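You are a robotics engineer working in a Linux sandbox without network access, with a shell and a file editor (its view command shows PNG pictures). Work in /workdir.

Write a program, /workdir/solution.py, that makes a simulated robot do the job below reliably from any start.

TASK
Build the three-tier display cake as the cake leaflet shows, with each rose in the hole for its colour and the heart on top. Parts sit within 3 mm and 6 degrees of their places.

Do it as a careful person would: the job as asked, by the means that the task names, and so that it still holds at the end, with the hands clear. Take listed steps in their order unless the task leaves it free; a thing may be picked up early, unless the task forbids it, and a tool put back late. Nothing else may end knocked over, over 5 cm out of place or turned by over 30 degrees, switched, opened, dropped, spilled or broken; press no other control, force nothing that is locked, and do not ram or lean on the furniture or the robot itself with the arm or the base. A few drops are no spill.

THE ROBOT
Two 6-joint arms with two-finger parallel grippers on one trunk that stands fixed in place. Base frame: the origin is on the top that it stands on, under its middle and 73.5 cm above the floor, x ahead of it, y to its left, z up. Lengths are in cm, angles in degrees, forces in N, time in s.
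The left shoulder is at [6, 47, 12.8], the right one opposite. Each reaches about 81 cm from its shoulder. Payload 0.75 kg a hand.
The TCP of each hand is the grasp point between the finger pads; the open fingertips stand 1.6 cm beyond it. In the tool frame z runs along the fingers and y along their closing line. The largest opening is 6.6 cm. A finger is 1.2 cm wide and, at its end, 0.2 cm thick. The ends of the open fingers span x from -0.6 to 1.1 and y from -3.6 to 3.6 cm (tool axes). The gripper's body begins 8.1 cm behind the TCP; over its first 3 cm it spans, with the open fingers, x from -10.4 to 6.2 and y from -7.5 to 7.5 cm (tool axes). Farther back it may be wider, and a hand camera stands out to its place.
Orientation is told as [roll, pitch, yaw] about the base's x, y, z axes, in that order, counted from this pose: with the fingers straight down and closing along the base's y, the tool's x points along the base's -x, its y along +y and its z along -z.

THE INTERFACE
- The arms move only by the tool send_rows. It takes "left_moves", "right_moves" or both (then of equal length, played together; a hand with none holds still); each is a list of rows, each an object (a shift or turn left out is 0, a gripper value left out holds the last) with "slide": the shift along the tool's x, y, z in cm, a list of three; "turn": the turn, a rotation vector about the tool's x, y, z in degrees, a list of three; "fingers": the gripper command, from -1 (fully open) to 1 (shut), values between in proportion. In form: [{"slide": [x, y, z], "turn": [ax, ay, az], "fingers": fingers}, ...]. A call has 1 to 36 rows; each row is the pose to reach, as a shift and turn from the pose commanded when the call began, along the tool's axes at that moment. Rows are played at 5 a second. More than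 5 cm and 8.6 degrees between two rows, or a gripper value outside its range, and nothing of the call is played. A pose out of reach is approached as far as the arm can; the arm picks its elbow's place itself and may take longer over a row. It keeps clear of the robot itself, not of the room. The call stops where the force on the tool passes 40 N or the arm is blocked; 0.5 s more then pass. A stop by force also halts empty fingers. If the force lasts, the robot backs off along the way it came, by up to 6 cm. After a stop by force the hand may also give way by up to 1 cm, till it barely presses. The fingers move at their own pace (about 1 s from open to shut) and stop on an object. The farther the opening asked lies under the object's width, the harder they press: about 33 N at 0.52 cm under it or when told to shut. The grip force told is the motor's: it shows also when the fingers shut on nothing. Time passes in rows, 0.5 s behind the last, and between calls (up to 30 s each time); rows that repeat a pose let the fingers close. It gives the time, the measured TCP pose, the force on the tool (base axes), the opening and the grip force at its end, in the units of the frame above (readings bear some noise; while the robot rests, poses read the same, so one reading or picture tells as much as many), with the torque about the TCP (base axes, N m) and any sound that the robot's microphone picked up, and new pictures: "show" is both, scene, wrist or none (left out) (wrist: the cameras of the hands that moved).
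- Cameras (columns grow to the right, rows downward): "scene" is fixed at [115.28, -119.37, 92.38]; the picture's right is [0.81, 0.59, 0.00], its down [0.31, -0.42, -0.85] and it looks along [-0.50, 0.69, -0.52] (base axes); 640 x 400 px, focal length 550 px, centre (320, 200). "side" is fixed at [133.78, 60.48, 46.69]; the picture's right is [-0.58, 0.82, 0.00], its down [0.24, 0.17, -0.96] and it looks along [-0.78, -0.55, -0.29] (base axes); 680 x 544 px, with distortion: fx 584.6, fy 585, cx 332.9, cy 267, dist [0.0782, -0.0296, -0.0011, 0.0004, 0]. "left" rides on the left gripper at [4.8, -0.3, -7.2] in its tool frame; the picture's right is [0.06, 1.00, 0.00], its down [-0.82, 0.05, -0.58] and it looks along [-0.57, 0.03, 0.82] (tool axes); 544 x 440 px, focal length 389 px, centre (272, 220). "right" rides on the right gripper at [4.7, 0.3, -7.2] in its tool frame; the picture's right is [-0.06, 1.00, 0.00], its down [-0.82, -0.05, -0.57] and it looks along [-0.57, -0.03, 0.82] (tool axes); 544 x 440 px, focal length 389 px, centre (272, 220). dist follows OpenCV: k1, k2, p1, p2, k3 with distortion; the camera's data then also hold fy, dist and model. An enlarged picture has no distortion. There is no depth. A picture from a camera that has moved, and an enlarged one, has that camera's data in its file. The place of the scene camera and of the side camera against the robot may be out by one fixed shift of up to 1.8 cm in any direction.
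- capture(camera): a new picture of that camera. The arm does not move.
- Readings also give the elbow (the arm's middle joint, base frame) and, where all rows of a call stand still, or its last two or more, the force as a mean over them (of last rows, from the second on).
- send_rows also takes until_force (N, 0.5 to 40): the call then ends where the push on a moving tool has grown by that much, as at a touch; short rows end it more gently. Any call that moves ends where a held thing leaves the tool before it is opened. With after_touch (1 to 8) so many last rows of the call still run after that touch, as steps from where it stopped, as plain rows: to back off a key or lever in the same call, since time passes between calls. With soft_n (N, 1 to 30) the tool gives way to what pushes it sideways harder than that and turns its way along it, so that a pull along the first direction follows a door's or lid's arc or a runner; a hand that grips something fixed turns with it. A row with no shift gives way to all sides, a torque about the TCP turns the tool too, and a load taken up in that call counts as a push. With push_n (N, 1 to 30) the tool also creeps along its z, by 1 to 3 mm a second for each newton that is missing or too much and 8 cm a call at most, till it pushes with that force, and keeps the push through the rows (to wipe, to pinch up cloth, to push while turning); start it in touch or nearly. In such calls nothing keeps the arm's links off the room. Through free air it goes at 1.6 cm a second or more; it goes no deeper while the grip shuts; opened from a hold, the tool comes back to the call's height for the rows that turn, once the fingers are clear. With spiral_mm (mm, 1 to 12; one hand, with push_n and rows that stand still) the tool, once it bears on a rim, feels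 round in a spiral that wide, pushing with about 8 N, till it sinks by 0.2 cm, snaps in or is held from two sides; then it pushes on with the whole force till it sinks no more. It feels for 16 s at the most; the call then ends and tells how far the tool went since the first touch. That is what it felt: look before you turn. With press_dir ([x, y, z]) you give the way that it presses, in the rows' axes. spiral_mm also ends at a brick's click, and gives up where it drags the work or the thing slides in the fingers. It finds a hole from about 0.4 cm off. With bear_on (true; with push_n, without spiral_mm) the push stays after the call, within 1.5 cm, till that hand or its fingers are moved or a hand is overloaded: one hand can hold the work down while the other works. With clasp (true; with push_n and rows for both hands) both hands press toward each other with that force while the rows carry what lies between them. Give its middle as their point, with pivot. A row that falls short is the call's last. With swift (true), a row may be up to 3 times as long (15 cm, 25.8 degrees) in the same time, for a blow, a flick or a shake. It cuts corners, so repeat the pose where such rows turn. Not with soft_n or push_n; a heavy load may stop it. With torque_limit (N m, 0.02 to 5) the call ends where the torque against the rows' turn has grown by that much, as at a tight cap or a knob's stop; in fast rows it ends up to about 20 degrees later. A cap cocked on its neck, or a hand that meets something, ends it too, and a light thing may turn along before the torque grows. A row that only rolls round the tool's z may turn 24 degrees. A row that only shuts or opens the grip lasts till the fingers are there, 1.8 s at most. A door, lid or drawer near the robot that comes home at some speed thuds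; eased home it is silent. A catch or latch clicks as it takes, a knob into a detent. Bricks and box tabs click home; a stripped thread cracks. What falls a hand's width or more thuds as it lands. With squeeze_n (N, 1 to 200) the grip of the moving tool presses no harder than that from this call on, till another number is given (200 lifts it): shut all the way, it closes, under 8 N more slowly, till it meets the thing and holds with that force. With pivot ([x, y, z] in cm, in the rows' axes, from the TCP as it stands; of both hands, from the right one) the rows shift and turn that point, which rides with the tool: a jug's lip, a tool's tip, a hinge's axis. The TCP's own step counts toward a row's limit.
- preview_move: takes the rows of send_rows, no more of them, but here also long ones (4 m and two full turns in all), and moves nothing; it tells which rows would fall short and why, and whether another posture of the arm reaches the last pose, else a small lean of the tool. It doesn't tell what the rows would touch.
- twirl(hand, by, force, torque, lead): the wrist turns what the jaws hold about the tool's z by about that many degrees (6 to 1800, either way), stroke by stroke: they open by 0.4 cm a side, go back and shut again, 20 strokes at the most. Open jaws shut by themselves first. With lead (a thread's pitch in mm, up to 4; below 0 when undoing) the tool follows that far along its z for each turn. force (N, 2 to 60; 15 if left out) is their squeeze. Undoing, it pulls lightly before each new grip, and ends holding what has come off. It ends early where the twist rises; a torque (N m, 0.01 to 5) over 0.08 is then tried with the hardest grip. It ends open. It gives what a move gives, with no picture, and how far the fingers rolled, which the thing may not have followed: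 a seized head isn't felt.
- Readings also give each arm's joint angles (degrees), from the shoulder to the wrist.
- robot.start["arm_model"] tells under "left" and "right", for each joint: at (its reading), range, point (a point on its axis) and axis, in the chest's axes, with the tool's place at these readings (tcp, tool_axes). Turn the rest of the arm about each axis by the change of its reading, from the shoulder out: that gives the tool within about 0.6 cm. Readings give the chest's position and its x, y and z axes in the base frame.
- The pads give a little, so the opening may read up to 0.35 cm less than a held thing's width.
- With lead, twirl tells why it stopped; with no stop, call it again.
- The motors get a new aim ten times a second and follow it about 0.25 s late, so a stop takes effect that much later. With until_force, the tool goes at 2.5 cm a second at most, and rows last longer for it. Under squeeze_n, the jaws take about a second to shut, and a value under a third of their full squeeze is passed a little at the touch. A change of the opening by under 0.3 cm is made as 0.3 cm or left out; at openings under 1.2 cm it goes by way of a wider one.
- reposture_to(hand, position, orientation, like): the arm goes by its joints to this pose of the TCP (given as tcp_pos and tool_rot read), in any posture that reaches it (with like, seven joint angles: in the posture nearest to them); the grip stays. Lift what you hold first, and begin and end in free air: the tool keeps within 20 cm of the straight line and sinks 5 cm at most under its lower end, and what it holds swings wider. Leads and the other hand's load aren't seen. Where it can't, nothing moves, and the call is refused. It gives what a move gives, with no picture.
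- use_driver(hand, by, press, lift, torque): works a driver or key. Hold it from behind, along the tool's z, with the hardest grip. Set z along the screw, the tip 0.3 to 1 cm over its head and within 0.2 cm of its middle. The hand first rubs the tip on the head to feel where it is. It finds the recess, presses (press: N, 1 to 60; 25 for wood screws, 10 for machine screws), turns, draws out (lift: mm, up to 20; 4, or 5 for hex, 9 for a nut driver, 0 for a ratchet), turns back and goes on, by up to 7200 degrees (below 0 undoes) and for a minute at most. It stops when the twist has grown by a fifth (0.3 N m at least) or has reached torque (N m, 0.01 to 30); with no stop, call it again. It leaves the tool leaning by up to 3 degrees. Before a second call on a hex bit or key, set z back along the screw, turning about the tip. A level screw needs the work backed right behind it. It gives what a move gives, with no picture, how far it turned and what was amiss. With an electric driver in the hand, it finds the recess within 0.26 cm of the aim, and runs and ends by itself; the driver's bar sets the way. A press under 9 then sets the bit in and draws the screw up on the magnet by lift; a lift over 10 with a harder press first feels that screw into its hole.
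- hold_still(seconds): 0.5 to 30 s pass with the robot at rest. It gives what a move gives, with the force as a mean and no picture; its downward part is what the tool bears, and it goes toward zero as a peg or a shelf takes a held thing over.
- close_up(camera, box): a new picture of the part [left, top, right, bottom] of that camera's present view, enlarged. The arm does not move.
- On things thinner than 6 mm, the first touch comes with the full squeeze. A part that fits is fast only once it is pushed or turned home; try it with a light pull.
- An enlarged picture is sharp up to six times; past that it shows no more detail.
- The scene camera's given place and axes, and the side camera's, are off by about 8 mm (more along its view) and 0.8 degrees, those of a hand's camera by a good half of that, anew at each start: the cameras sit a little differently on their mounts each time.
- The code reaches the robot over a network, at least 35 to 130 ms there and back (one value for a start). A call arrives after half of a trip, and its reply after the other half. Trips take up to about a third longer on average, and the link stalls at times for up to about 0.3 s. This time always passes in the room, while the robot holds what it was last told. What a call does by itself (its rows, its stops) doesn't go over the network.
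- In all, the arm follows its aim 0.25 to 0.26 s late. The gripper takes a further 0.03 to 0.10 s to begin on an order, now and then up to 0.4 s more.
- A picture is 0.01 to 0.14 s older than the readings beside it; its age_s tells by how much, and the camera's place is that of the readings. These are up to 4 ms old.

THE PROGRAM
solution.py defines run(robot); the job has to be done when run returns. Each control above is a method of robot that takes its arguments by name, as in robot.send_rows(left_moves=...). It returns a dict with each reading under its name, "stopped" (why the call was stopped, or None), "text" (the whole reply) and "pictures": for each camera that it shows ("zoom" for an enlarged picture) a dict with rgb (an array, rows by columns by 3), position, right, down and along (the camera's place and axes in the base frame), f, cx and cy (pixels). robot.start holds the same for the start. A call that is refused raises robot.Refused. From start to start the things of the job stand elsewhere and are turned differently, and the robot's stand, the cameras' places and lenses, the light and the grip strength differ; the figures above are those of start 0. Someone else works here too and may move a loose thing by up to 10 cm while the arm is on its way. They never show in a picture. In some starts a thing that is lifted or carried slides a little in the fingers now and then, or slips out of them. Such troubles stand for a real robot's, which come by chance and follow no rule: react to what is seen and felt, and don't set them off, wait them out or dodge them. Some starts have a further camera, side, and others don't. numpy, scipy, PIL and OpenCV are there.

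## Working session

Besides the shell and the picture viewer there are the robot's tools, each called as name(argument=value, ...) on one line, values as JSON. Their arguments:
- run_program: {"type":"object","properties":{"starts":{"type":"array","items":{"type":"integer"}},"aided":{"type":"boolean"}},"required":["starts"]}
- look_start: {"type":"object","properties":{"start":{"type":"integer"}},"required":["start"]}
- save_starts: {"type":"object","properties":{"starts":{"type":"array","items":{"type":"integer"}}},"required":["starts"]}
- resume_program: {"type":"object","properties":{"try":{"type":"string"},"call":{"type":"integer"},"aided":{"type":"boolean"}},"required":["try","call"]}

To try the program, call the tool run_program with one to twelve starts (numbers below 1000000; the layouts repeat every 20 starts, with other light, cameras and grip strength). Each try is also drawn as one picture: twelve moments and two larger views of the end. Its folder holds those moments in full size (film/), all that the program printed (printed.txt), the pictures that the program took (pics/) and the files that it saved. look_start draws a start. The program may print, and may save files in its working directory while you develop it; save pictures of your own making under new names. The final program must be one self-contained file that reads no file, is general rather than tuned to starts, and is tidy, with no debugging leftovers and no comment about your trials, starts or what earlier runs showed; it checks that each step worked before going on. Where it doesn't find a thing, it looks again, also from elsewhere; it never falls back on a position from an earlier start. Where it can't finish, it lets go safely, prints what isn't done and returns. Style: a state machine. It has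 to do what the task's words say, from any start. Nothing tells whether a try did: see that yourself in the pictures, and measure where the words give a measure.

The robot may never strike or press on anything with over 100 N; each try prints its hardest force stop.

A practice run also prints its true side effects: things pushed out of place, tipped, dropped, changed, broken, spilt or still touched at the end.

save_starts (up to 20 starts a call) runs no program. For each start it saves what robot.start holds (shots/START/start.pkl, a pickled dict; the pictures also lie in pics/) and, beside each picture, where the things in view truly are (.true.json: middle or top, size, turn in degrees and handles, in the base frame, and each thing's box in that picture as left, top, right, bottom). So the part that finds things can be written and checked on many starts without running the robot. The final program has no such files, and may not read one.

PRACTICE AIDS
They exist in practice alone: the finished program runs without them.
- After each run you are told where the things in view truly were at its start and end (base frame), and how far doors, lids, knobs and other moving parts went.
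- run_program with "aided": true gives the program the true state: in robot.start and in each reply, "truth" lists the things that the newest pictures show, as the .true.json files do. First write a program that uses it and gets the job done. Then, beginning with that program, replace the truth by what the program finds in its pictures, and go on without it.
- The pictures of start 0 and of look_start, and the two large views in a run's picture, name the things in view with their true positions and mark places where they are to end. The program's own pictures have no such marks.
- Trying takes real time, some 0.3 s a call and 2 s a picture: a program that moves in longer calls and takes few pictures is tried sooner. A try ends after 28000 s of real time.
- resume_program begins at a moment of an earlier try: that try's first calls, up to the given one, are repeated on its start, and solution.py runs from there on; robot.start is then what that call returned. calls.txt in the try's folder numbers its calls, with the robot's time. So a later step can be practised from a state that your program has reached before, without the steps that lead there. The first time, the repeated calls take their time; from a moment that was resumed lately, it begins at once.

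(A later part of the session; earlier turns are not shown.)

```bash
cd /workdir && ls && wc -l src/*.py && cat mk.sh && tail -5 /tmp/l20.txt; ps aux | grep -c l2.py; ls tries 2>/dev/null | tail -5
```

```text
ba1.pkl
ba1.py
ba2.pkl
ba2.py
ba3.py
ba4.py
cams.py
data
em1.py
em2.py
exp
lab
mk.sh
mont.py
net
pics
runs
shots
solution.py
src
src_old_a
start0
tab.py
tab2.py
unwarp.py
v
   136 src/00_head.py
   227 src/10_shapes.py
    95 src/20_kit.py
    44 src/25_net.py
   238 src/30_views.py
   157 src/40_search.py
   116 src/50_reach.py
    56 src/55_calibration.py
   181 src/60_arm.py
    66 src/62_router.py
   276 src/65_scene.py
   372 src/70_plan.py
   368 src/80_build.py
  3687 src/99_weights.py
  6019 total
#!/bin/bash
# mk.sh final | mk.sh [seated transfers]
cd /workdir
if [ "$1" = final ]; then cat src/*.py > solution.py; else
( cat src/*.py; echo "LIMIT=dict(seated=${1:-99},transfers=${2:-60},trust=${3:-0},noroses=${4:-0},wall=${WALL:-3900}); STATE_NAMES='prepare survey choose approach take lift carry align insert release withdraw recover verify finish nudge watch lower'.split()"; cat exp/dev.py ) > solution.py; fi
python3 -c "import ast;ast.parse(open('solution.py').read())"
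/workdir/runs/020_start149 261 pictures; held: {'middle': (4, 0.83, 0), 'top': (6, 0.77, 0), 'pillar': (27, 0.8, 0), 'red': (13, 0.55, 0), 'pink': (9, 0.5, 0), 'yellow': (12, 0.51, 0), 'heart': (5, 0.87, 0)}
/workdir/runs/020_start156 270 pictures; held: {'middle': (3, 0.8, 0), 'top': (3, 0.77, 0), 'pillar': (25, 0.81, 0), 'red': (19, 0.54, 0), 'pink': (12, 0.55, 0), 'yellow': (11, 0.55, 0), 'heart': (5, 0.81, 0)}
2
```

```bash
cd /workdir && cat src/70_plan.py
```

```text
# ---------------------------------------------------------------------------------------------- places

SUNK = {"pillar": 1.8, "red": 1.67, "pink": 1.67, "yellow": 1.67, "heart": 1.76, "middle": 0.7, "top": 0.7}
PILLAR_RISE = 4.0  # from a tier's top to the feet of the next
SYMMETRY = {"heart": 6, "middle": 3, "top": 3}  # how many turns of a part about its axis fit its place
LYING = {"pillar": (90, 1.0), "heart": (97, 0.7), **dict.fromkeys(ROSES, (85, 1.25))}  # the axis' tilt, the middle's height
LEAFLET_STEPS = [("bottom", ("pillar",)), ("bottom", ("pink", "red")), ("bottom", ("middle",)), ("middle", ("pillar",)),
                 ("middle", ("yellow",)), ("middle", ("top",)), ("top", ("heart",))]


class Place(Thing):
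    """Where a part of some kind can be put on a bearer.  `sunk` is how deep it goes in; at 0 it only lies there."""

    def __init__(self, kind, bearer, offset, sunk):
        super().__init__(bearer.at @ offset, bearer=bearer)
        self.kind, self.sunk, self.final = kind, sunk, bearer.kind in TIER_TOP
        self.key = bearer.kind, *offset[:2, 3].round()
        self.turns = 1 if kind in SYMMETRY and not sunk else SYMMETRY.get(kind, len(SPINS))
        self.drops = (0, 1.0) if kind in ROSES and self.final else (0,)  # a stem that is well in slides home by itself

    def filled(self):
        """A part as it will sit here."""
        part = Body(self.kind, self.at)
        part.seat = self
        return part

    def holds(self, body):
        """Whether a body sits in this place, as far as pictures can tell."""
        if body.kind != self.kind:
            return False
        at = inverse(self.at) @ body.at
        turned = wrap(bearing(at[:3, 0]), 360 / SYMMETRY[self.kind]) if self.kind in SYMMETRY else 0
        tilt_limit = 14 if self.kind in ROSES else 5
        middle = np.array([0, 0, 2.7]) if self.kind in ROSES else body.shape.middle
        return length(apply(at, middle) - middle) < 0.27 and angle_between(at[:3, 2], UP) < tilt_limit and abs(turned) < 6


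@functools.cache
def places_on(tier, kind):
    """The places on a tier for a kind of part."""
    if kind == "heart":
        offsets = [UP * (KNOB_TOP[tier.kind] - SUNK[kind])]
    elif kind in TIER_TOP:
        offsets = [UP * (TIER_TOP[tier.kind] + PILLAR_RISE)]
    else:
        offsets = HOLES[tier.kind][kind] + UP * (TIER_TOP[tier.kind] - SUNK[kind])
    return [Place(kind, tier, pose(offset), SUNK[kind]) for offset in offsets]


def resting_places(part, board, bodies):
    """Where a part can be put down to be taken anew: free bores of the racks first, then free spots to lie on."""
    kind, loose = part.kind, [body for body in bodies if body.kind not in ("table", "board")]

    def room(points):
        return np.min([body.distance(apply(board.at, points), 9) for body in loose], 0)

    if kind in SMALL_PARTS:
        bores = np.array([(x, y + offset, top) for x, y, _, _, top, radius, offsets in RACKS for offset in offsets
                          if (radius > 0.5) == (kind == "pillar")])
        for bore in bores[room(bores) > 2]:
            place = Place(kind, board, pose(bore - SUNK[kind] * UP), SUNK[kind])
            if part.failures[place.key] < 2:
                yield place
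    shape = SHAPES[kind]
    spots = np.array(list(itertools.product(np.arange(-17, 19, 1.0), np.arange(-50, 51, 1.0), [0])))
    beyond = np.maximum(np.maximum(MAT_X[0] - spots[:, 0], spots[:, 0] - MAT_X[1]), np.abs(spots[:, 1]) - MAT_Y[1])
    spots[:, 2] = np.where(beyond < 0, BOARD_TOP, 0)
    racks = np.min([length(np.maximum(np.abs(spots[:, :2] - (x, y)) - (wide, long), 0)) for x, y, wide, long, *_ in RACKS], 0)
    free = np.minimum.reduce([room(spots + UP), racks + 1, np.abs(beyond - 0.4) + 1]) - shape.radius
    free[apply(board.at, spots)[:, 0] > 62] = 0
    worth = np.minimum(free, 3) - 0.02 * np.abs(spots[:, 1]) - 0.5 * (beyond > 0)
    rest = pose(LYING[kind][1] * UP, spin(1, LYING[kind][0])) @ pose(-shape.middle) if kind in LYING else pose()
    for _ in range(14):
        best = np.where(free > 0.7, worth, -np.inf).argmax()
        if free[best] > 0.7:
            free[length(spots - spots[best]) < 7] = 0
            for angle in range(0, 360 if kind in SMALL_PARTS else 120, 30):
                yield Place(kind, board, pose(spots[best], spin(2, angle)) @ rest, 0)


# ---------------------------------------------------------------------------------------------- grasps

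PAD = np.array([0.45, 0, 1.0])  # where the fingers are to bear on a part, in the tool's axes
SPINS = np.arange(0, 360, 10)
TILTS = (-112, -100, -80, -66, -57, -54, -45, -35, -20, 0, 15, 27, 36, 43, 50, 56, 62, 68, 75, 82, 90, 105, 112, 120, 140, 160)
FINGER_ROOM = 0.3  # the least between each open finger and the part
STAND_OFF = 4.5  # how far the hand keeps from a grasp before and after it
FINGER_GAP, HAND_GAP = 0.3, 1.3  # the gaps to other things that count as one unit of safety
BALL_EXCESS = 0.3  # how far the balls stand out over the hand that they cover


@dataclasses.dataclass
class Grip:
    """A way to pinch a part about a centre (y, z), with the closing line leaning out of the part's level.

    The hand can turn about that line (tilts) and about the part's axis (spins).  The pads lie `short` of the centre.
    """

    centre: tuple
    width: float
    worth: float = 0
    lean: float = 0
    short: float = 0
    spins: tuple = tuple(SPINS)
    tilts: tuple = TILTS

    def tools(self, tilt):
        """The tool's poses in the part's axes, for all spins."""
        pad = pose([-self.short * np.sign(tilt), *self.centre], spin(0, self.lean) @ tool_rot(0, tilt))
        return pose(rot=spin(2, SPINS)) @ pad @ pose(-PAD)


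ROSE_GRIPS = [Grip((0, 2.9), 2.6), *(Grip((0, 2.7), 2.6, -0.5, lean, tilts=TILTS[3:19]) for lean in (20, -20)),
              *(Grip((0, 2.5), 2.6, -0.8, lean, tilts=range(48, 70, 4)) for lean in (42, -42)),
              *(Grip((0, 1.85), 3.7, -0.7, lean, tilts=(90,)) for lean in (90, -90))]
GRIPS = {
    "pillar": [Grip((0, 3.5), 1.8, 0.2), Grip((0, 4.2), 1.8)],
    "heart": [Grip((0, 4.4), 0.62, 0.3, spins=(90, 270)), Grip((0, 4.9), 4.5, 0.1, spins=(0, 180)),
              Grip((0, 4.9), 4.5, 0, 0, 0.45, (0, 180)),
              *(Grip((0.56 * side, 4.44), 3.8, -0.3, 45 * side, 0.45, (0, 180)) for side in (1, -1))],
    "middle": [Grip((0, 6.4), 1.74, tilts=TILTS[9:19])], "top": [Grip((0, 5.8), 1.74, tilts=TILTS[9:19])],
    **dict.fromkeys(ROSES, ROSE_GRIPS)}


class Grasps:
    """The ways to hold a kind of part: a table of tool poses in the part's axes, by grip and tilt and then by spin."""

    def __init__(self, kind):
        rows = [(grip, tilt) for grip in GRIPS[kind] for tilt in grip.tilts]
        self.kind, self.widths = kind, np.array([grip.width for grip, _ in rows])
        self.tools = np.array([grip.tools(tilt) for grip, tilt in rows])
        self.allowed = np.array([np.isin(SPINS, grip.spins) for grip, _ in rows])
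        self.worth = np.array([grip.worth - 0.006 * abs(tilt - 48) for grip, tilt in rows])[:, None]

    def safety(self, arm, at, bodies, allowed=True):
        """For each grasp on a part at a pose how safe the arm's posture is; 1 is ample, under 0 it can't be."""
        tools = at @ self.tools
        result = np.where(allowed, spare_travel(arm.joints_for(tools)), -1)
        for width in np.unique(self.widths):
            some = (result > 0) & (self.widths == width)[:, None]
            if some.any():
                result[some] = tool_safety(arm, tools[some], width + 2 * FINGER_ROOM, bodies, Body(self.kind, at))
        return result

    def at_place(self, arm, place, bodies):
        """For each grasp how safely the part can be put in a place, at the best of its turns there."""
        table = np.max([self.safety(arm, raised(place.at, drop * UP), bodies) - 0.1 * drop for drop in place.drops], 0)
        return np.max([np.roll(table, shift, 1) for shift in range(0, len(SPINS), len(SPINS) // place.turns)], 0)

    def best(self, *tables):
        """The index of the best grasp for all of the tables, and its least safety."""
        least = np.min(tables, 0)
        merit = np.minimum(least, 1.2) + 0.1 * np.sum(tables, 0) + self.worth * np.clip(least, 0, 1)
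        index = np.unravel_index(merit.argmax(), merit.shape)
        return index, least[index]


grasps_of = functools.cache(Grasps)


def tool_safety(arm, tools, opening, bodies, part):
    """How safe the arm is at tool poses where its open fingers stand about a part."""
    q = arm.joints_for(tools)
    result = np.minimum(spare_travel(q), spare_travel(arm.joints_for(raised(tools, 2 * UP))) + 0.5).clip(None, 2)
    some = result > 0
    result[some] = np.minimum(result[some], finger_clearance(tools[some], opening, bodies, 2 * FINGER_GAP) / FINGER_GAP)
    some = result > 0
    gaps = clearance(arm.balls(q[some], opening), bodies + [part], 2 * HAND_GAP) + BALL_EXCESS
    result[some] = np.minimum(result[some], gaps / HAND_GAP)
    return result


# ---------------------------------------------------------------------------------------------- planning

@dataclasses.dataclass
class Transfer:
    """A part that an arm is to take by a grasp (an index into the table) and put in a place."""

    arm: Arm
    part: Body
    place: Place
    grasp: tuple
    safety: float

    def __lt__(self, other):
        return self.safety < other.safety

    @property
    def tool(self):
        """The tool's pose in the part's axes."""
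        return grasps_of(self.part.kind).tools[self.grasp]

    @property
    def width(self):
        return grasps_of(self.part.kind).widths[self.grasp[0]]


class Planner:
    """Chooses transfers among bodies as they lie now, or as they will lie later."""

    def __init__(self, arms, board, bodies):
        self.arms, self.board, self.bodies = arms, board, bodies
        self.loose = [body for body in bodies if body.kind in SUNK and not body.seat]
        self.picking, self.placing = functools.cache(self.picking), functools.cache(self.placing)

    def others(self, part):
        return [body for body in self.bodies if body is not part]

    def picking(self, arm, part):
        grasps = grasps_of(part.kind)
        table = grasps.safety(arm, part.at, self.others(part), grasps.allowed)
        return np.minimum(table, 2 - 0.35 * part.failures[arm.side])

    def placing(self, arm, place):
        middle = apply(place.at, SHAPES[place.kind].middle)
        return grasps_of(place.kind).at_place(arm, place, [body for body in self.bodies if length(body.middle - middle) > 1.5])

    def is_blocked(self, part, place):
        """Whether another loose part lies where this one is to go."""
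        balls = moved_balls(raised(place.at, place.sunk * UP), body_balls(part.kind))
        return clearance(balls[None], set(self.loose) - {part}, 1)[0] < 0.3

    def direct(self, part, place):
        """The safest way to bring a part to a place in one go."""
        best, free = grasps_of(part.kind).best, not self.is_blocked(part, place)
        return max(Transfer(arm, part, place, *best(self.picking(arm, part), free * self.placing(arm, place))) for arm in self.arms)

    def amended(self, transfer, tool):
        """The transfer by the best of the grasps that are like a pose of the tool."""
        arm, part, grasps = transfer.arm, transfer.part, grasps_of(transfer.part.kind)
        apart = length(turn_of((inverse(tool) @ part.at @ grasps.tools)[..., :3, :3].reshape(-1, 3, 3))).reshape(grasps.allowed.shape)
        like = grasps.allowed & (apart < 15) & (grasps.widths == transfer.width)[:, None]
        picking = np.minimum(grasps.safety(arm, part.at, self.others(part), like), 1.3) * (1 - apart.clip(0, 15) / 40)
        return Transfer(arm, part, transfer.place, *grasps.best(picking, self.placing(arm, transfer.place).clip(0.05)))

    def allotted(self, parts, places):
        """Direct transfers that fill the places with parts of their kinds, shared out so that all are safest."""
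        transfers = []
        for kind in sorted({place.kind for place in places}):
            table = [[self.direct(part, place) for place in places if place.kind == kind] for part in parts if part.kind == kind]
            if table:
                costs = [[-min(max(t.safety, 0), 1) ** 0.5 - 0.01 * t.safety for t in row] for row in table]
                transfers += [table[row][column] for row, column in zip(*linear_sum_assignment(costs))]
        return transfers

    def urgency(self, transfer, places):
        """How hard the transfer would be once the other places are filled."""
        grasps = grasps_of(transfer.part.kind)
        filled = self.others(transfer.part) + [place.filled() for place in places if place is not transfer.place]
        later = grasps.best(self.picking(transfer.arm, transfer.part), grasps.at_place(transfer.arm, transfer.place, filled))
        return 0.01 * length(transfer.place.middle - transfer.arm.shoulder) - min(later[1], 1)

    def aside(self, part, onward=lambda rest: 1.0, enough=1.0, later=()):
        """The safest transfer to a resting place, or None.  `onward` tells how safely the part can go on from there."""
        grasps, others, best = grasps_of(part.kind), self.others(part), None
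        takers = [arm for arm in self.arms if self.picking(arm, part).max() > 0]
        enough = min(enough, max(self.picking(arm, part).max() for arm in self.arms) - 0.1)
        for rest in resting_places(part, self.board, others + list(later)) if takers else ():
            first = max(Transfer(arm, part, rest, *grasps.best(self.picking(arm, part), grasps.at_place(arm, rest, others)))
                        for arm in takers)
            if first.safety > (best.safety if best else 0):
                first.safety = min(first.safety, onward(rest))
                best = first if first.safety > (best.safety if best else 0) else best
            if best and best.safety >= enough:
                break
        return best

    def detour(self, part, place, then):
        """A transfer to a resting place from which the part can go on to its place, among the bodies of a later plan."""
        grasps, later = grasps_of(part.kind), then.others(part)
        givers = [arm for arm in self.arms if then.placing(arm, place).max() > 0]

        def onward(rest):
            return max(grasps.best(grasps.safety(arm, rest.at, later, grasps.allowed), then.placing(arm, place))[1] for arm in givers)

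        return givers and self.aside(part, onward, min(1, max(then.placing(arm, place).max() for arm in givers) - 0.1), later)

    def clearing(self, parts, places):
        """A transfer that takes a loose part out of the way between the other parts and their places, or None."""
        for other in self.loose:
            rest = [part for part in parts if part is not other]
            if any(length(thing.middle - other.middle) < other.radius + 9 for thing in rest + places):
                then = Planner(self.arms, self.board, self.others(other))
                if any(transfer.safety > 0.35 for transfer in then.allotted(rest, places)) and (transfer := self.aside(other)):
                    return transfer
        return None

    def choose(self, parts, places):
        """The next transfer toward filling the places, or None."""
        transfers, indirect = self.allotted(parts, places), None
        for needed in (0.7, 0.35, 0.02) if transfers else ():
            if safe := [transfer for transfer in transfers if transfer.safety >= needed]:
                return max(safe, key=lambda transfer: self.urgency(transfer, places))
            if indirect is None:
                pairs = {part: place for part in parts for place in places if place.kind == part.kind}
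                pairs |= {transfer.part: transfer.place for transfer in transfers}
                indirect = [self.detour(part, place, self) for part, place in pairs.items() if not self.is_blocked(part, place)]
                indirect = [transfer for transfer in indirect + [self.clearing(parts, places)] if transfer]
            if indirect and max(indirect).safety >= max(needed, max(transfers).safety + 0.2 * (max(transfers).safety > 0)):
                return max(indirect)
        return None

    def foresee(self, steps, tiers):
        """A transfer that fetches a part early which the growing cake would put out of reach, or None.

        `steps` are the leaflet's steps that are left, `tiers` the tiers that are in the cake.
        """
        cake, tiers = [body for body in self.bodies if body not in self.loose], dict(tiers)
        for index, (tier, kinds) in enumerate(steps):
            places = [place for kind in kinds for place in places_on(tiers[tier], kind)]
            later = {kind for _, others in steps[index + 1:] for kind in others} - set(kinds)
            then = Planner(self.arms, self.board, cake + [part for part in self.loose if part.kind in later])
            for transfer in then.allotted(self.loose, places) if index else ():
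                detour = transfer.safety < 0.6 and self.detour(transfer.part, transfer.place, then)
                if detour and detour.safety > max(transfer.safety + 0.25 * (transfer.safety > 0), 0.02):
                    return detour
            placed = [place.filled() for place in places]
            cake, tiers = cake + placed, tiers | {body.kind: body for body in placed}
        return None

    def set_down(self, arm, places):
        """The first of some places in which the arm can put what it holds, or else the safest: the part's pose there."""
        part, best = arm.held, (0, None)
        for place in places:
            turns = pose(rot=spin(2, np.arange(place.turns) * 360 / place.turns))
            poses = np.concatenate([raised(place.at, drop * UP) @ turns for drop in place.drops])
            tools = poses @ inverse(part.offset)
            safety = tool_safety(arm, tools, arm.opening + 2 * FINGER_ROOM, self.others(part), Body(part.kind, place.at))
            merit = np.minimum(safety, 1.3) - 0.2 * np.repeat(place.drops, place.turns)
            index = (merit - 0.002 * np.abs(arm.joints_for(tools) - arm.q).max(1)).argmax()
            if safety[index] > best[0]:
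                best = safety[index], Thing(poses[index], bearer=place)
            if best[0] > (0.02 if place.final else 0.6):
                break
        return best[1]


def widest_opening(tool, width, bodies):
    """The opening that leaves the fingers as much room to a part between them as to the things about it."""
    rooms = np.array([1.0, 0.8, 0.65, 0.5, 0.4, FINGER_ROOM])
    gaps = [finger_clearance(tool[None], width + 2 * room, bodies, 2)[0] for room in rooms]
    return min(width + 2 * rooms[(np.minimum(rooms, gaps) + 0.25 * rooms).argmax()], FULL_OPENING)


def way_out(arm, tool, bodies):
    """The freest straight way for the open hand from a pose, between back along the fingers and upward."""
    ways = unit([UP * share - tool[:3, 2] * (1 - share) for share in (0, 0.3, 0.6, 1)])
    merits = []
    for way in ways:
        tools = np.array([raised(tool, way * far) for far in (0.7, 1.4, 2.2, 3.2, STAND_OFF)])
        q = arm.joints_for(tools)
        merits.append(min(finger_clearance(tools, arm.opening_asked, bodies, 0.5).min(), spare_travel(q).min(),
                          clearance(arm.balls(q, arm.opening_asked), bodies, 1.5).min() / 3) - 0.03 * len(merits))
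    return ways[np.argmax(merits)]


def viewpoints(arm, point, away, elevations, other_eye, bodies, screens):
    """Joints, clear of the bodies, at which the hand's camera sees a point past the screens; the nearest come first."""
    count = 1500
    outward = (spin(2, RANDOM.uniform(0, 360, count)) @ spin(1, 90 - RANDOM.uniform(*elevations, count)))[..., 2]
    eyes = point + outward * RANDOM.uniform(away, 1.25 * away, (count, 1))
    roll = np.where(RANDOM.random(count) < 0.6, RANDOM.normal(0, 20, count), RANDOM.uniform(-180, 180, count))
    rot = tool_rot(bearing(-outward), angle_between(outward, UP), roll) @ spin(1, 27)
    tools = pose(eyes - rot @ CAMERA_IN_TOOL, rot)
    q = arm.joints_for(tools)
    good = (spare_travel(q) > 1) & (np.abs(q[:, 3]) < 125) & (np.abs(tools[:, :2, 3] - [50, 0]) < [28, 60]).all(1)
    good &= np.abs(outward @ unit(other_eye - point)) < 0.87
    good[good] = arm.gaps(q[good], bodies, 3) > 2.8
    sight = np.linspace(point + 4 * outward[good], eyes[good], 12, axis=1)
    good[good] = clearance(np.pad(sight, ((0, 0), (0, 0), (0, 1))), screens, 1) > 0.8
    return sorted(q[good][:12], key=lambda joints: np.abs(joints - arm.q).max())
```

```bash
cd /workdir && cat src/80_build.py
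```

```text
# ---------------------------------------------------------------------------------------------- the state machine

SIDES = {"left": 1, "right": -1}
SQUEEZE = {"pillar": 12, "heart": 10, "middle": 30, "top": 25, **dict.fromkeys(ROSES, 6)}
SURVEY_POINTS = [(40, 34, 2), (56, 36, 2), (60, 20, 2), (62, 4, 2), (46, 20, 2), (36, 16, 2)]  # on the left; mirrored on the right
ROUGH_AIM, FINE_AIM = spread(0.25, 3), spread([0.06, 0.06, 0.15], [1.5, 1.5, 3])
GRASP_AIM, TIER_AIM = spread([0.1, 0.1, 0.12], 2), spread([0.08, 0.08, 0.15], [0.7, 0.7, 1])


class Builder:
    """Builds the cake.  Each state is a method that does one thing, checks it, and returns the next state."""

    def __init__(self, robot):
        self.robot = robot
        self.arms = [Arm(robot, side) for side in SIDES]
        self.scene = Scene(robot, self.arms)
        self.transfer = self.arm = self.part = self.place = self.target = None
        self.watchers, self.foreseen, self.skipped, self.visits = [], set(), set(), collections.Counter()

    def run(self, state):
        while state:
            self.visits[state.__name__] += 1
            try:
                state = state()
            except (Interrupted, self.robot.Refused) as trouble:
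                print(f"In state {state.__name__}: {trouble}")
                state = None if state == self.finish else self.recover if self.visits["recover"] < 32 else self.finish

    # ------------------------------------------------------------------------------------------ what the states share

    def other(self, arm):
        return self.arms[1 - self.arms.index(arm)]

    def obstacles(self, without=None):
        return [body for body in self.scene.bodies + self.scene.strayed if without not in body.chain()] + [Table]

    def planner(self):
        return Planner(self.arms, self.scene.board, self.obstacles())

    def go(self, arm, q, extra=()):
        """Moves an arm by a free way, the slower the less room there is."""
        for margin, pace in ((2.5, 0.6 if arm.held else 1), (1.4, 0.5), (0.6, 0.3)):
            router = Router(arm, q, self.obstacles() + self.other(arm).bodies() + list(extra), margin)
            if way := router.plain_way() or router.winding_way():
                return arm.follow(way, pace)
        raise Interrupted(f"the {arm.side} arm finds no free way")

    def park(self, arm, extra=()):
        side = SIDES[arm.side]
        q = arm.joints_for(pose([34, 54 * side, 28], tool_rot(10 * side, 0)))
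        if np.abs(q - arm.q).max() > 5:
            self.go(arm, q, extra)

    def aim_camera(self, arm, point, away, elevations, subject=None, extra=()):
        """Brings a hand's camera to where it sees a point, from another side than the scene camera; tells whether it did."""
        other, point = self.other(arm).bodies(), np.asarray(point, float)
        bodies, screens = self.obstacles() + other + list(extra), self.obstacles(subject) + other
        for q in viewpoints(arm, point, away, elevations, self.scene.camera.eye, bodies, screens)[:8]:
            if way := Router(arm, q, bodies, 2.5).plain_way():
                arm.opening_asked = FULL_OPENING
                arm.follow(way)
                return True
        return False

    def cake(self):
        """The tiers that are in the cake, by their kinds."""
        return {tier.kind: tier for tier in self.scene.of_kind(*TIER_TOP) if tier.kind == "bottom" or tier.seat}

    def open_places(self, step):
        tier, filled = self.cake().get(step[0]), {body.seat for body in self.scene.bodies}
        return [place for kind in step[1] if tier for place in places_on(tier, kind) if place not in filled]

    def steps_left(self):
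        """The leaflet's steps from the first one that isn't done."""
        for index, step in enumerate(LEAFLET_STEPS):
            if step[0] not in self.cake() or set(self.open_places(step)) - self.skipped:
                return LEAFLET_STEPS[index:]
        return []

    def take_stock(self):
        """Notes which parts sit in their places now."""
        for part in self.scene.of_kind(*SUNK):
            if part.seat and not part.seat.holds(part):
                part.leave_seat()
        for step in LEAFLET_STEPS:
            for place in self.open_places(step):
                for part in self.scene.bodies:
                    if not part.bearer and place.holds(part):
                        part.seat = place
                        part.ride_on(place.bearer)
                        break

    def goal(self, rise):
        """The tool's pose at which the held part is so far above its target."""
        return raised(self.target.at, rise * UP) @ inverse(self.part.offset)

    def examine(self, part):
        """Looks at a part from where the hand is, and tries whether another pose fits it better."""
        views = self.scene.look(self.watchers, part.middle, 4 + part.radius)
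        if part in self.scene.bodies and part.kind in SMALL_PARTS and not self.place.holds(part):
            self.scene.refit(part, views)

    def look_at_work(self, in_touch=False):
        """Looks at the held part and its place; tells whether both are still there."""
        self.scene.look(self.watchers, self.part.at[:3, 3], 4 + self.part.radius, in_touch)
        return self.arm.held is not None and self.place.bearer in self.scene.bodies

    # ------------------------------------------------------------------------------------------ the states

    def prepare(self):
        """Takes the arms aside, measures where their cameras sit, and finds the board."""
        for arm in self.arms:
            side = SIDES[arm.side]
            arm.take_known_aim(arm.joints_for(pose([38, 42 * side, 30], tool_rot(-10 * side, 0))))
            views = []
            for opening in (0.8, 2.4, 4.2):
                arm.set_fingers(opening)
                views.append((View(arm.picture()), [Body(kind, at) for kind, at in arm.fingers()]))
            arm.mount = fit_mount(arm.mount, views[::-1])
            self.park(arm)
        return self.survey if any(self.scene.find_board() for _ in range(2)) else self.finish

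    def survey(self):
        """Looks for missing things: where they were lost or glimpsed, or else over the whole table."""
        scene, clutter = self.scene, [Body("clutter", pose())]
        near, scene.lost_at = scene.lost_at[:3], []
        views = [view for point in near or WHOLE_TABLE for view in scene.look([], point, 17)]
        scene.search(views, ("bottom", "middle"))
        for arm in self.arms:
            side = SIDES[arm.side]
            points = [p for p in near for _ in range(2) if p[1] * side > -8] if near else np.multiply(SURVEY_POINTS, [1, side, 1])
            if len(points) and not arm.held and scene.missing():
                self.park(self.other(arm), clutter)
                for point in points:
                    if self.aim_camera(arm, point, 27, (45, 85), extra=clutter):
                        views += [view for view in scene.look([arm]) if view.fit > 0.25]
        hints = scene.search(views, KIT)
        scene.lost_at += [] if near else hints
        print("Not found:", ", ".join(NAMES[kind] for kind in scene.missing()) or "nothing")
        return self.choose

    def choose(self):
        """Decides what to do next."""
        scene, holding = self.scene, self.arm and self.arm.held
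        self.take_stock()
        if self.visits["approach"] > 70 or self.visits["recover"] > 25:
            return self.lower if holding else self.finish
        if "bottom" in scene.missing() and self.may_retry("bottom tier", 4):
            return self.survey
        if holding:
            return self.carry
        if scene.lost_at:
            return self.survey
        if "bottom" in scene.missing():
            return self.finish
        if not (steps := self.steps_left()):
            return self.verify
        places = [place for place in self.open_places(steps[0]) if place not in self.skipped]
        parts = [part for part in scene.of_kind(*{place.kind for place in places}) if not part.seat]
        planner, transfer = self.planner(), None
        if len(steps) not in self.foreseen:
            transfer = planner.foresee(steps, self.cake())
            self.foreseen |= set() if transfer and self.may_retry("fetch", 8) else {len(steps)}
        transfer = transfer or planner.choose(parts, places)
        if transfer:
            self.transfer, self.arm, self.part, self.place = transfer, transfer.arm, transfer.part, transfer.place
            print(f"The {self.arm.side} arm takes a {NAMES[self.part.kind]} to {'the cake' if self.place.final else 'a better spot'}.")
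            return self.approach
        if self.may_retry(len(steps), 4):
            for part in parts * (self.visits[len(steps)] % 2):
                scene.lose(part)
            return self.survey
        if places[0].kind not in ROSES:
            return self.finish
        self.skipped |= set(places)
        return self.choose

    def may_retry(self, what, times):
        self.visits[what] += 1
        return self.visits[what] <= times

    def approach(self):
        """Brings the open hand before the part and checks that the part is still there."""
        arm, part, self.watchers = self.arm, self.part, [self.arm]
        self.park(self.other(arm))
        expected = part.at @ self.transfer.tool
        arm.opening_asked = widest_opening(expected, self.transfer.width, self.obstacles(part))
        self.go(arm, arm.nearest_joints(raised(expected, STAND_OFF * way_out(arm, expected, self.obstacles()))))
        self.examine(part)
        moved = gap(expected, part.at @ self.transfer.tool, part.middle)
        return self.take if part in self.scene.bodies and length(moved[:3]) < 0.7 and length(moved[3:]) < 12 else self.choose

    def take(self):
        """Puts the fingers about the part, shuts them, and checks the opening."""
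        arm, part = self.arm, self.part
        for _ in range(3):
            self.transfer = self.planner().amended(self.transfer, arm.hand.at)
            if self.transfer.safety <= 0:
                part.failures[arm.side] += 1
                return self.withdraw
            tool, width = self.transfer.tool, self.transfer.width
            goal = part.at @ tool
            arm.opening_asked = widest_opening(goal, width, self.obstacles(part))
            arm.settle(raised(goal, 2 * way_out(arm, goal, self.obstacles())), PAD, ROUGH_AIM)
            self.scene.look([arm], part.middle)
            if part not in self.scene.bodies:
                return self.withdraw
            moved = gap(goal, part.at @ tool, apply(goal, PAD))
            if length(moved[:3]) < 0.3 and length(moved[3:]) < 4:
                break
        arm.follow([arm.nearest_joints(raised(goal, moved[:3]))], 0.3)
        arm.settle(raised(goal, moved[:3]), PAD, GRASP_AIM, 4)
        arm.set_fingers(0, squeeze_n=SQUEEZE[part.kind])
        part.ride_on(arm.hand)
        part.offset = nudged(inverse(tool), gap(inverse(tool), part.offset, PAD) * [1, 0, 1, 0, 1, 0], PAD)  # the pads set it square
        arm.held = part
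        if -0.9 < arm.opening - width < 0.5 + 0.5 * (width < 1):
            return self.lift
        print(f"The fingers stopped at {arm.opening:.2f} cm, not at about {width} cm.")
        part.failures[arm.side] += 1
        return self.release

    def lift(self):
        """Lifts the part, and sees how it lies in the fingers."""
        arm, part = self.arm, self.part
        goal = raised(arm.hand.at, 4 * UP)
        arm.slide(4 * UP, 0.25, in_touch=True)
        arm.settle(goal, PAD, spread(0.6, 5), 3)
        self.scene.look([arm], part.middle)
        part.failures[arm.side] += not arm.held
        return self.choose

    def carry(self):
        """Brings the held part over a place that the arm can put it in as it holds it."""
        arm, part, steps = self.arm, self.part, self.steps_left()
        places = [place for place in self.open_places(steps[0]) if place.kind == part.kind] if steps else []
        places = [self.place] * (self.place in places or not self.place.final) + places
        rests = resting_places(part, self.scene.board, self.obstacles(part))
        if not self.may_retry(("carry", self.visits["approach"]), 4 if self.place.final else 2):
            places = []
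        self.target = self.planner().set_down(arm, itertools.chain(places, rests))
        if self.target is None or not self.may_retry(("rest", self.visits["approach"]), 10):
            return self.lower
        part.failures[arm.side] += self.place.final and not self.target.bearer.final
        if self.target.bearer.key != self.place.key or self.watchers == [arm]:
            self.watchers = [arm]
            self.park(self.other(arm))
        self.place = self.target.bearer
        self.go(arm, arm.nearest_joints(self.goal(self.place.sunk + 1.8)))
        return self.watch

    def watch(self):
        """Looks at the part over its place.  Where that is hard to see, or has gone wrong, the other hand looks too."""
        arm, part, place = self.arm, self.part, self.place
        if self.watchers == [arm] and place.sunk and (part.kind in SYMMETRY or part.failures[place.key] > 1):
            away, elevations = (19, (-5, 15)) if arm.is_laden() else (17, (10, 50))
            if self.aim_camera(self.other(arm), place.middle + place.sunk * UP, away, elevations, part):
                self.watchers.append(self.other(arm))
        return self.align if self.look_at_work() else self.choose

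    def align(self):
        """Brings the part's lower end just over its hole, till pictures show it to be there."""
        arm, rise = self.arm, self.place.sunk - self.target.offset[2, 3] + 0.35
        tolerance = TIER_AIM if arm.is_laden() else FINE_AIM if self.place.sunk else ROUGH_AIM
        for _ in range(4):
            if length(gap(arm.hand.at, self.goal(rise))[:2]) > 1.5:
                return self.carry
            arm.settle(self.goal(rise), self.part.offset[:3, 3], tolerance)
            if not self.look_at_work():
                return self.choose
            if arm.fine_step(self.goal(rise), self.part.offset[:3, 3], tolerance)[1] < 1.8:
                break
        return self.insert

    def insert(self):
        """Lowers the part into its place, and checks that it goes in."""
        arm, part, place = self.arm, self.part, self.place
        for rise in sorted({max(place.sunk - 0.8 - self.target.offset[2, 3], 0), 0}, reverse=True):
            arm.press(self.goal(rise), part.offset[:3, 3], TIER_AIM if arm.is_laden() else FINE_AIM, 2 if rise else 3)
            if not self.look_at_work(in_touch=True):
                return self.choose
            off = gap(raised(self.target.at, rise * UP), part.at)
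            if place.sunk and (off[2] > 0.45 or length(off[:2]) > 0.3):
                print(f"The {NAMES[part.kind]} doesn't go in.")
                part.failures[place.key] += 1
                arm.slide((place.sunk + 0.5) * UP, 0.25, in_touch=True)
                return self.carry
        return self.release

    def lower(self):
        """Lowers a part for which there is no place, till it touches what is under it."""
        arm, part = self.arm, self.part
        drops = np.arange(0, 40, 0.2)
        tools = np.array([raised(arm.hand.at, -drop * UP) for drop in drops])
        gaps = arm.gaps(arm.nearest_joints(tools), self.obstacles(), 1)
        arm.slide(-drops[np.argmax(gaps < 0.2)] * UP, 0.25, in_touch=True)
        part.failures[arm.side] += 1
        self.target = None
        return self.release

    def release(self):
        """Opens the fingers as far as there is room."""
        arm, part = self.arm, self.part
        part.ride_on(None)
        arm.held = None
        if self.target and self.target.offset[2, 3] and length(part.at[:3, 3] - self.target.middle) < 1:
            part.at = raised(part.at, -self.target.offset[2, 3] * UP)
        arm.set_fingers(widest_opening(arm.hand.at, max(arm.opening, self.transfer.width), self.obstacles(part)))
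        return self.withdraw

    def withdraw(self):
        """Takes the open hand away, and sees where the part has come to rest."""
        arm, part, scene = self.arm, self.part, self.scene
        arm.slide(STAND_OFF * way_out(arm, arm.hand.at, self.obstacles()), 0.25, in_touch=True)
        if part in scene.bodies:
            part.doubt = spread(0.2, 5)
            self.examine(part)
            self.take_stock()
            if self.place.final:
                print(f"The {NAMES[part.kind]} {'sits' if part.seat else 'does not sit'} in its place.")
                part.failures[arm.side] += not part.seat
        self.target = None
        return self.choose

    def recover(self):
        """After a move that ended early: gets the arms free, and sees what is still in the hand."""
        if not all(arm.aim_known for arm in self.arms):
            reply = self.robot.hold_still(seconds=0.5)
            for arm in self.arms:
                arm.guess_aim(reply)
        for arm in self.arms:
            if arm.held and arm.is_shut():
                self.scene.lose(arm.held)
            if not arm.held:
                arm.opening_asked = min(arm.opening + 0.8 * (arm.opening_asked == 0), FULL_OPENING)
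            if arm.gaps(arm.q[None], self.obstacles(), 4)[0] < 2.5 and not arm.is_twisted:
                arm.extra_sag = np.zeros(6)
                arm.slide(5 * (UP if arm.held else way_out(arm, arm.hand.at, self.obstacles())), 0.4, in_touch=True)
            if not arm.aim_known:
                inward = (6 * UP - 12 * heading(arm.q[0])) * arm.is_twisted
                arm.take_known_aim(arm.nearest_joints(raised(arm.hand.at, inward), 20) - arm.sag(arm.q))
        if self.arm:
            self.part.failures[self.arm.side] += 1
            self.scene.look([self.arm], self.part.middle, 12)
        return self.choose

    def verify(self):
        """Looks at the finished cake from both sides."""
        bottom = self.cake()["bottom"]
        for arm in self.arms:
            self.park(self.other(arm))
            if self.aim_camera(arm, bottom.middle + 9 * UP, 28, (10, 45), bottom):
                self.scene.look([arm], bottom.middle + 12 * UP, 16)
        self.take_stock()
        return self.choose if self.steps_left() and self.may_retry("repair", 3) else self.finish

    def finish(self):
        """Tells what isn't done, and takes the hands away."""
        left = collections.Counter(KIT) - collections.Counter(body.kind for body in self.scene.bodies if body.seat or body.kind == "bottom")
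        print("Not in place: " + ", ".join(f"{count} x {NAMES[kind]}" for kind, count in left.items()) if left else "The cake is built.")
        for arm in self.arms:
            self.park(arm)


def run(robot):
    builder = Builder(robot)
    builder.run(builder.prepare)
```

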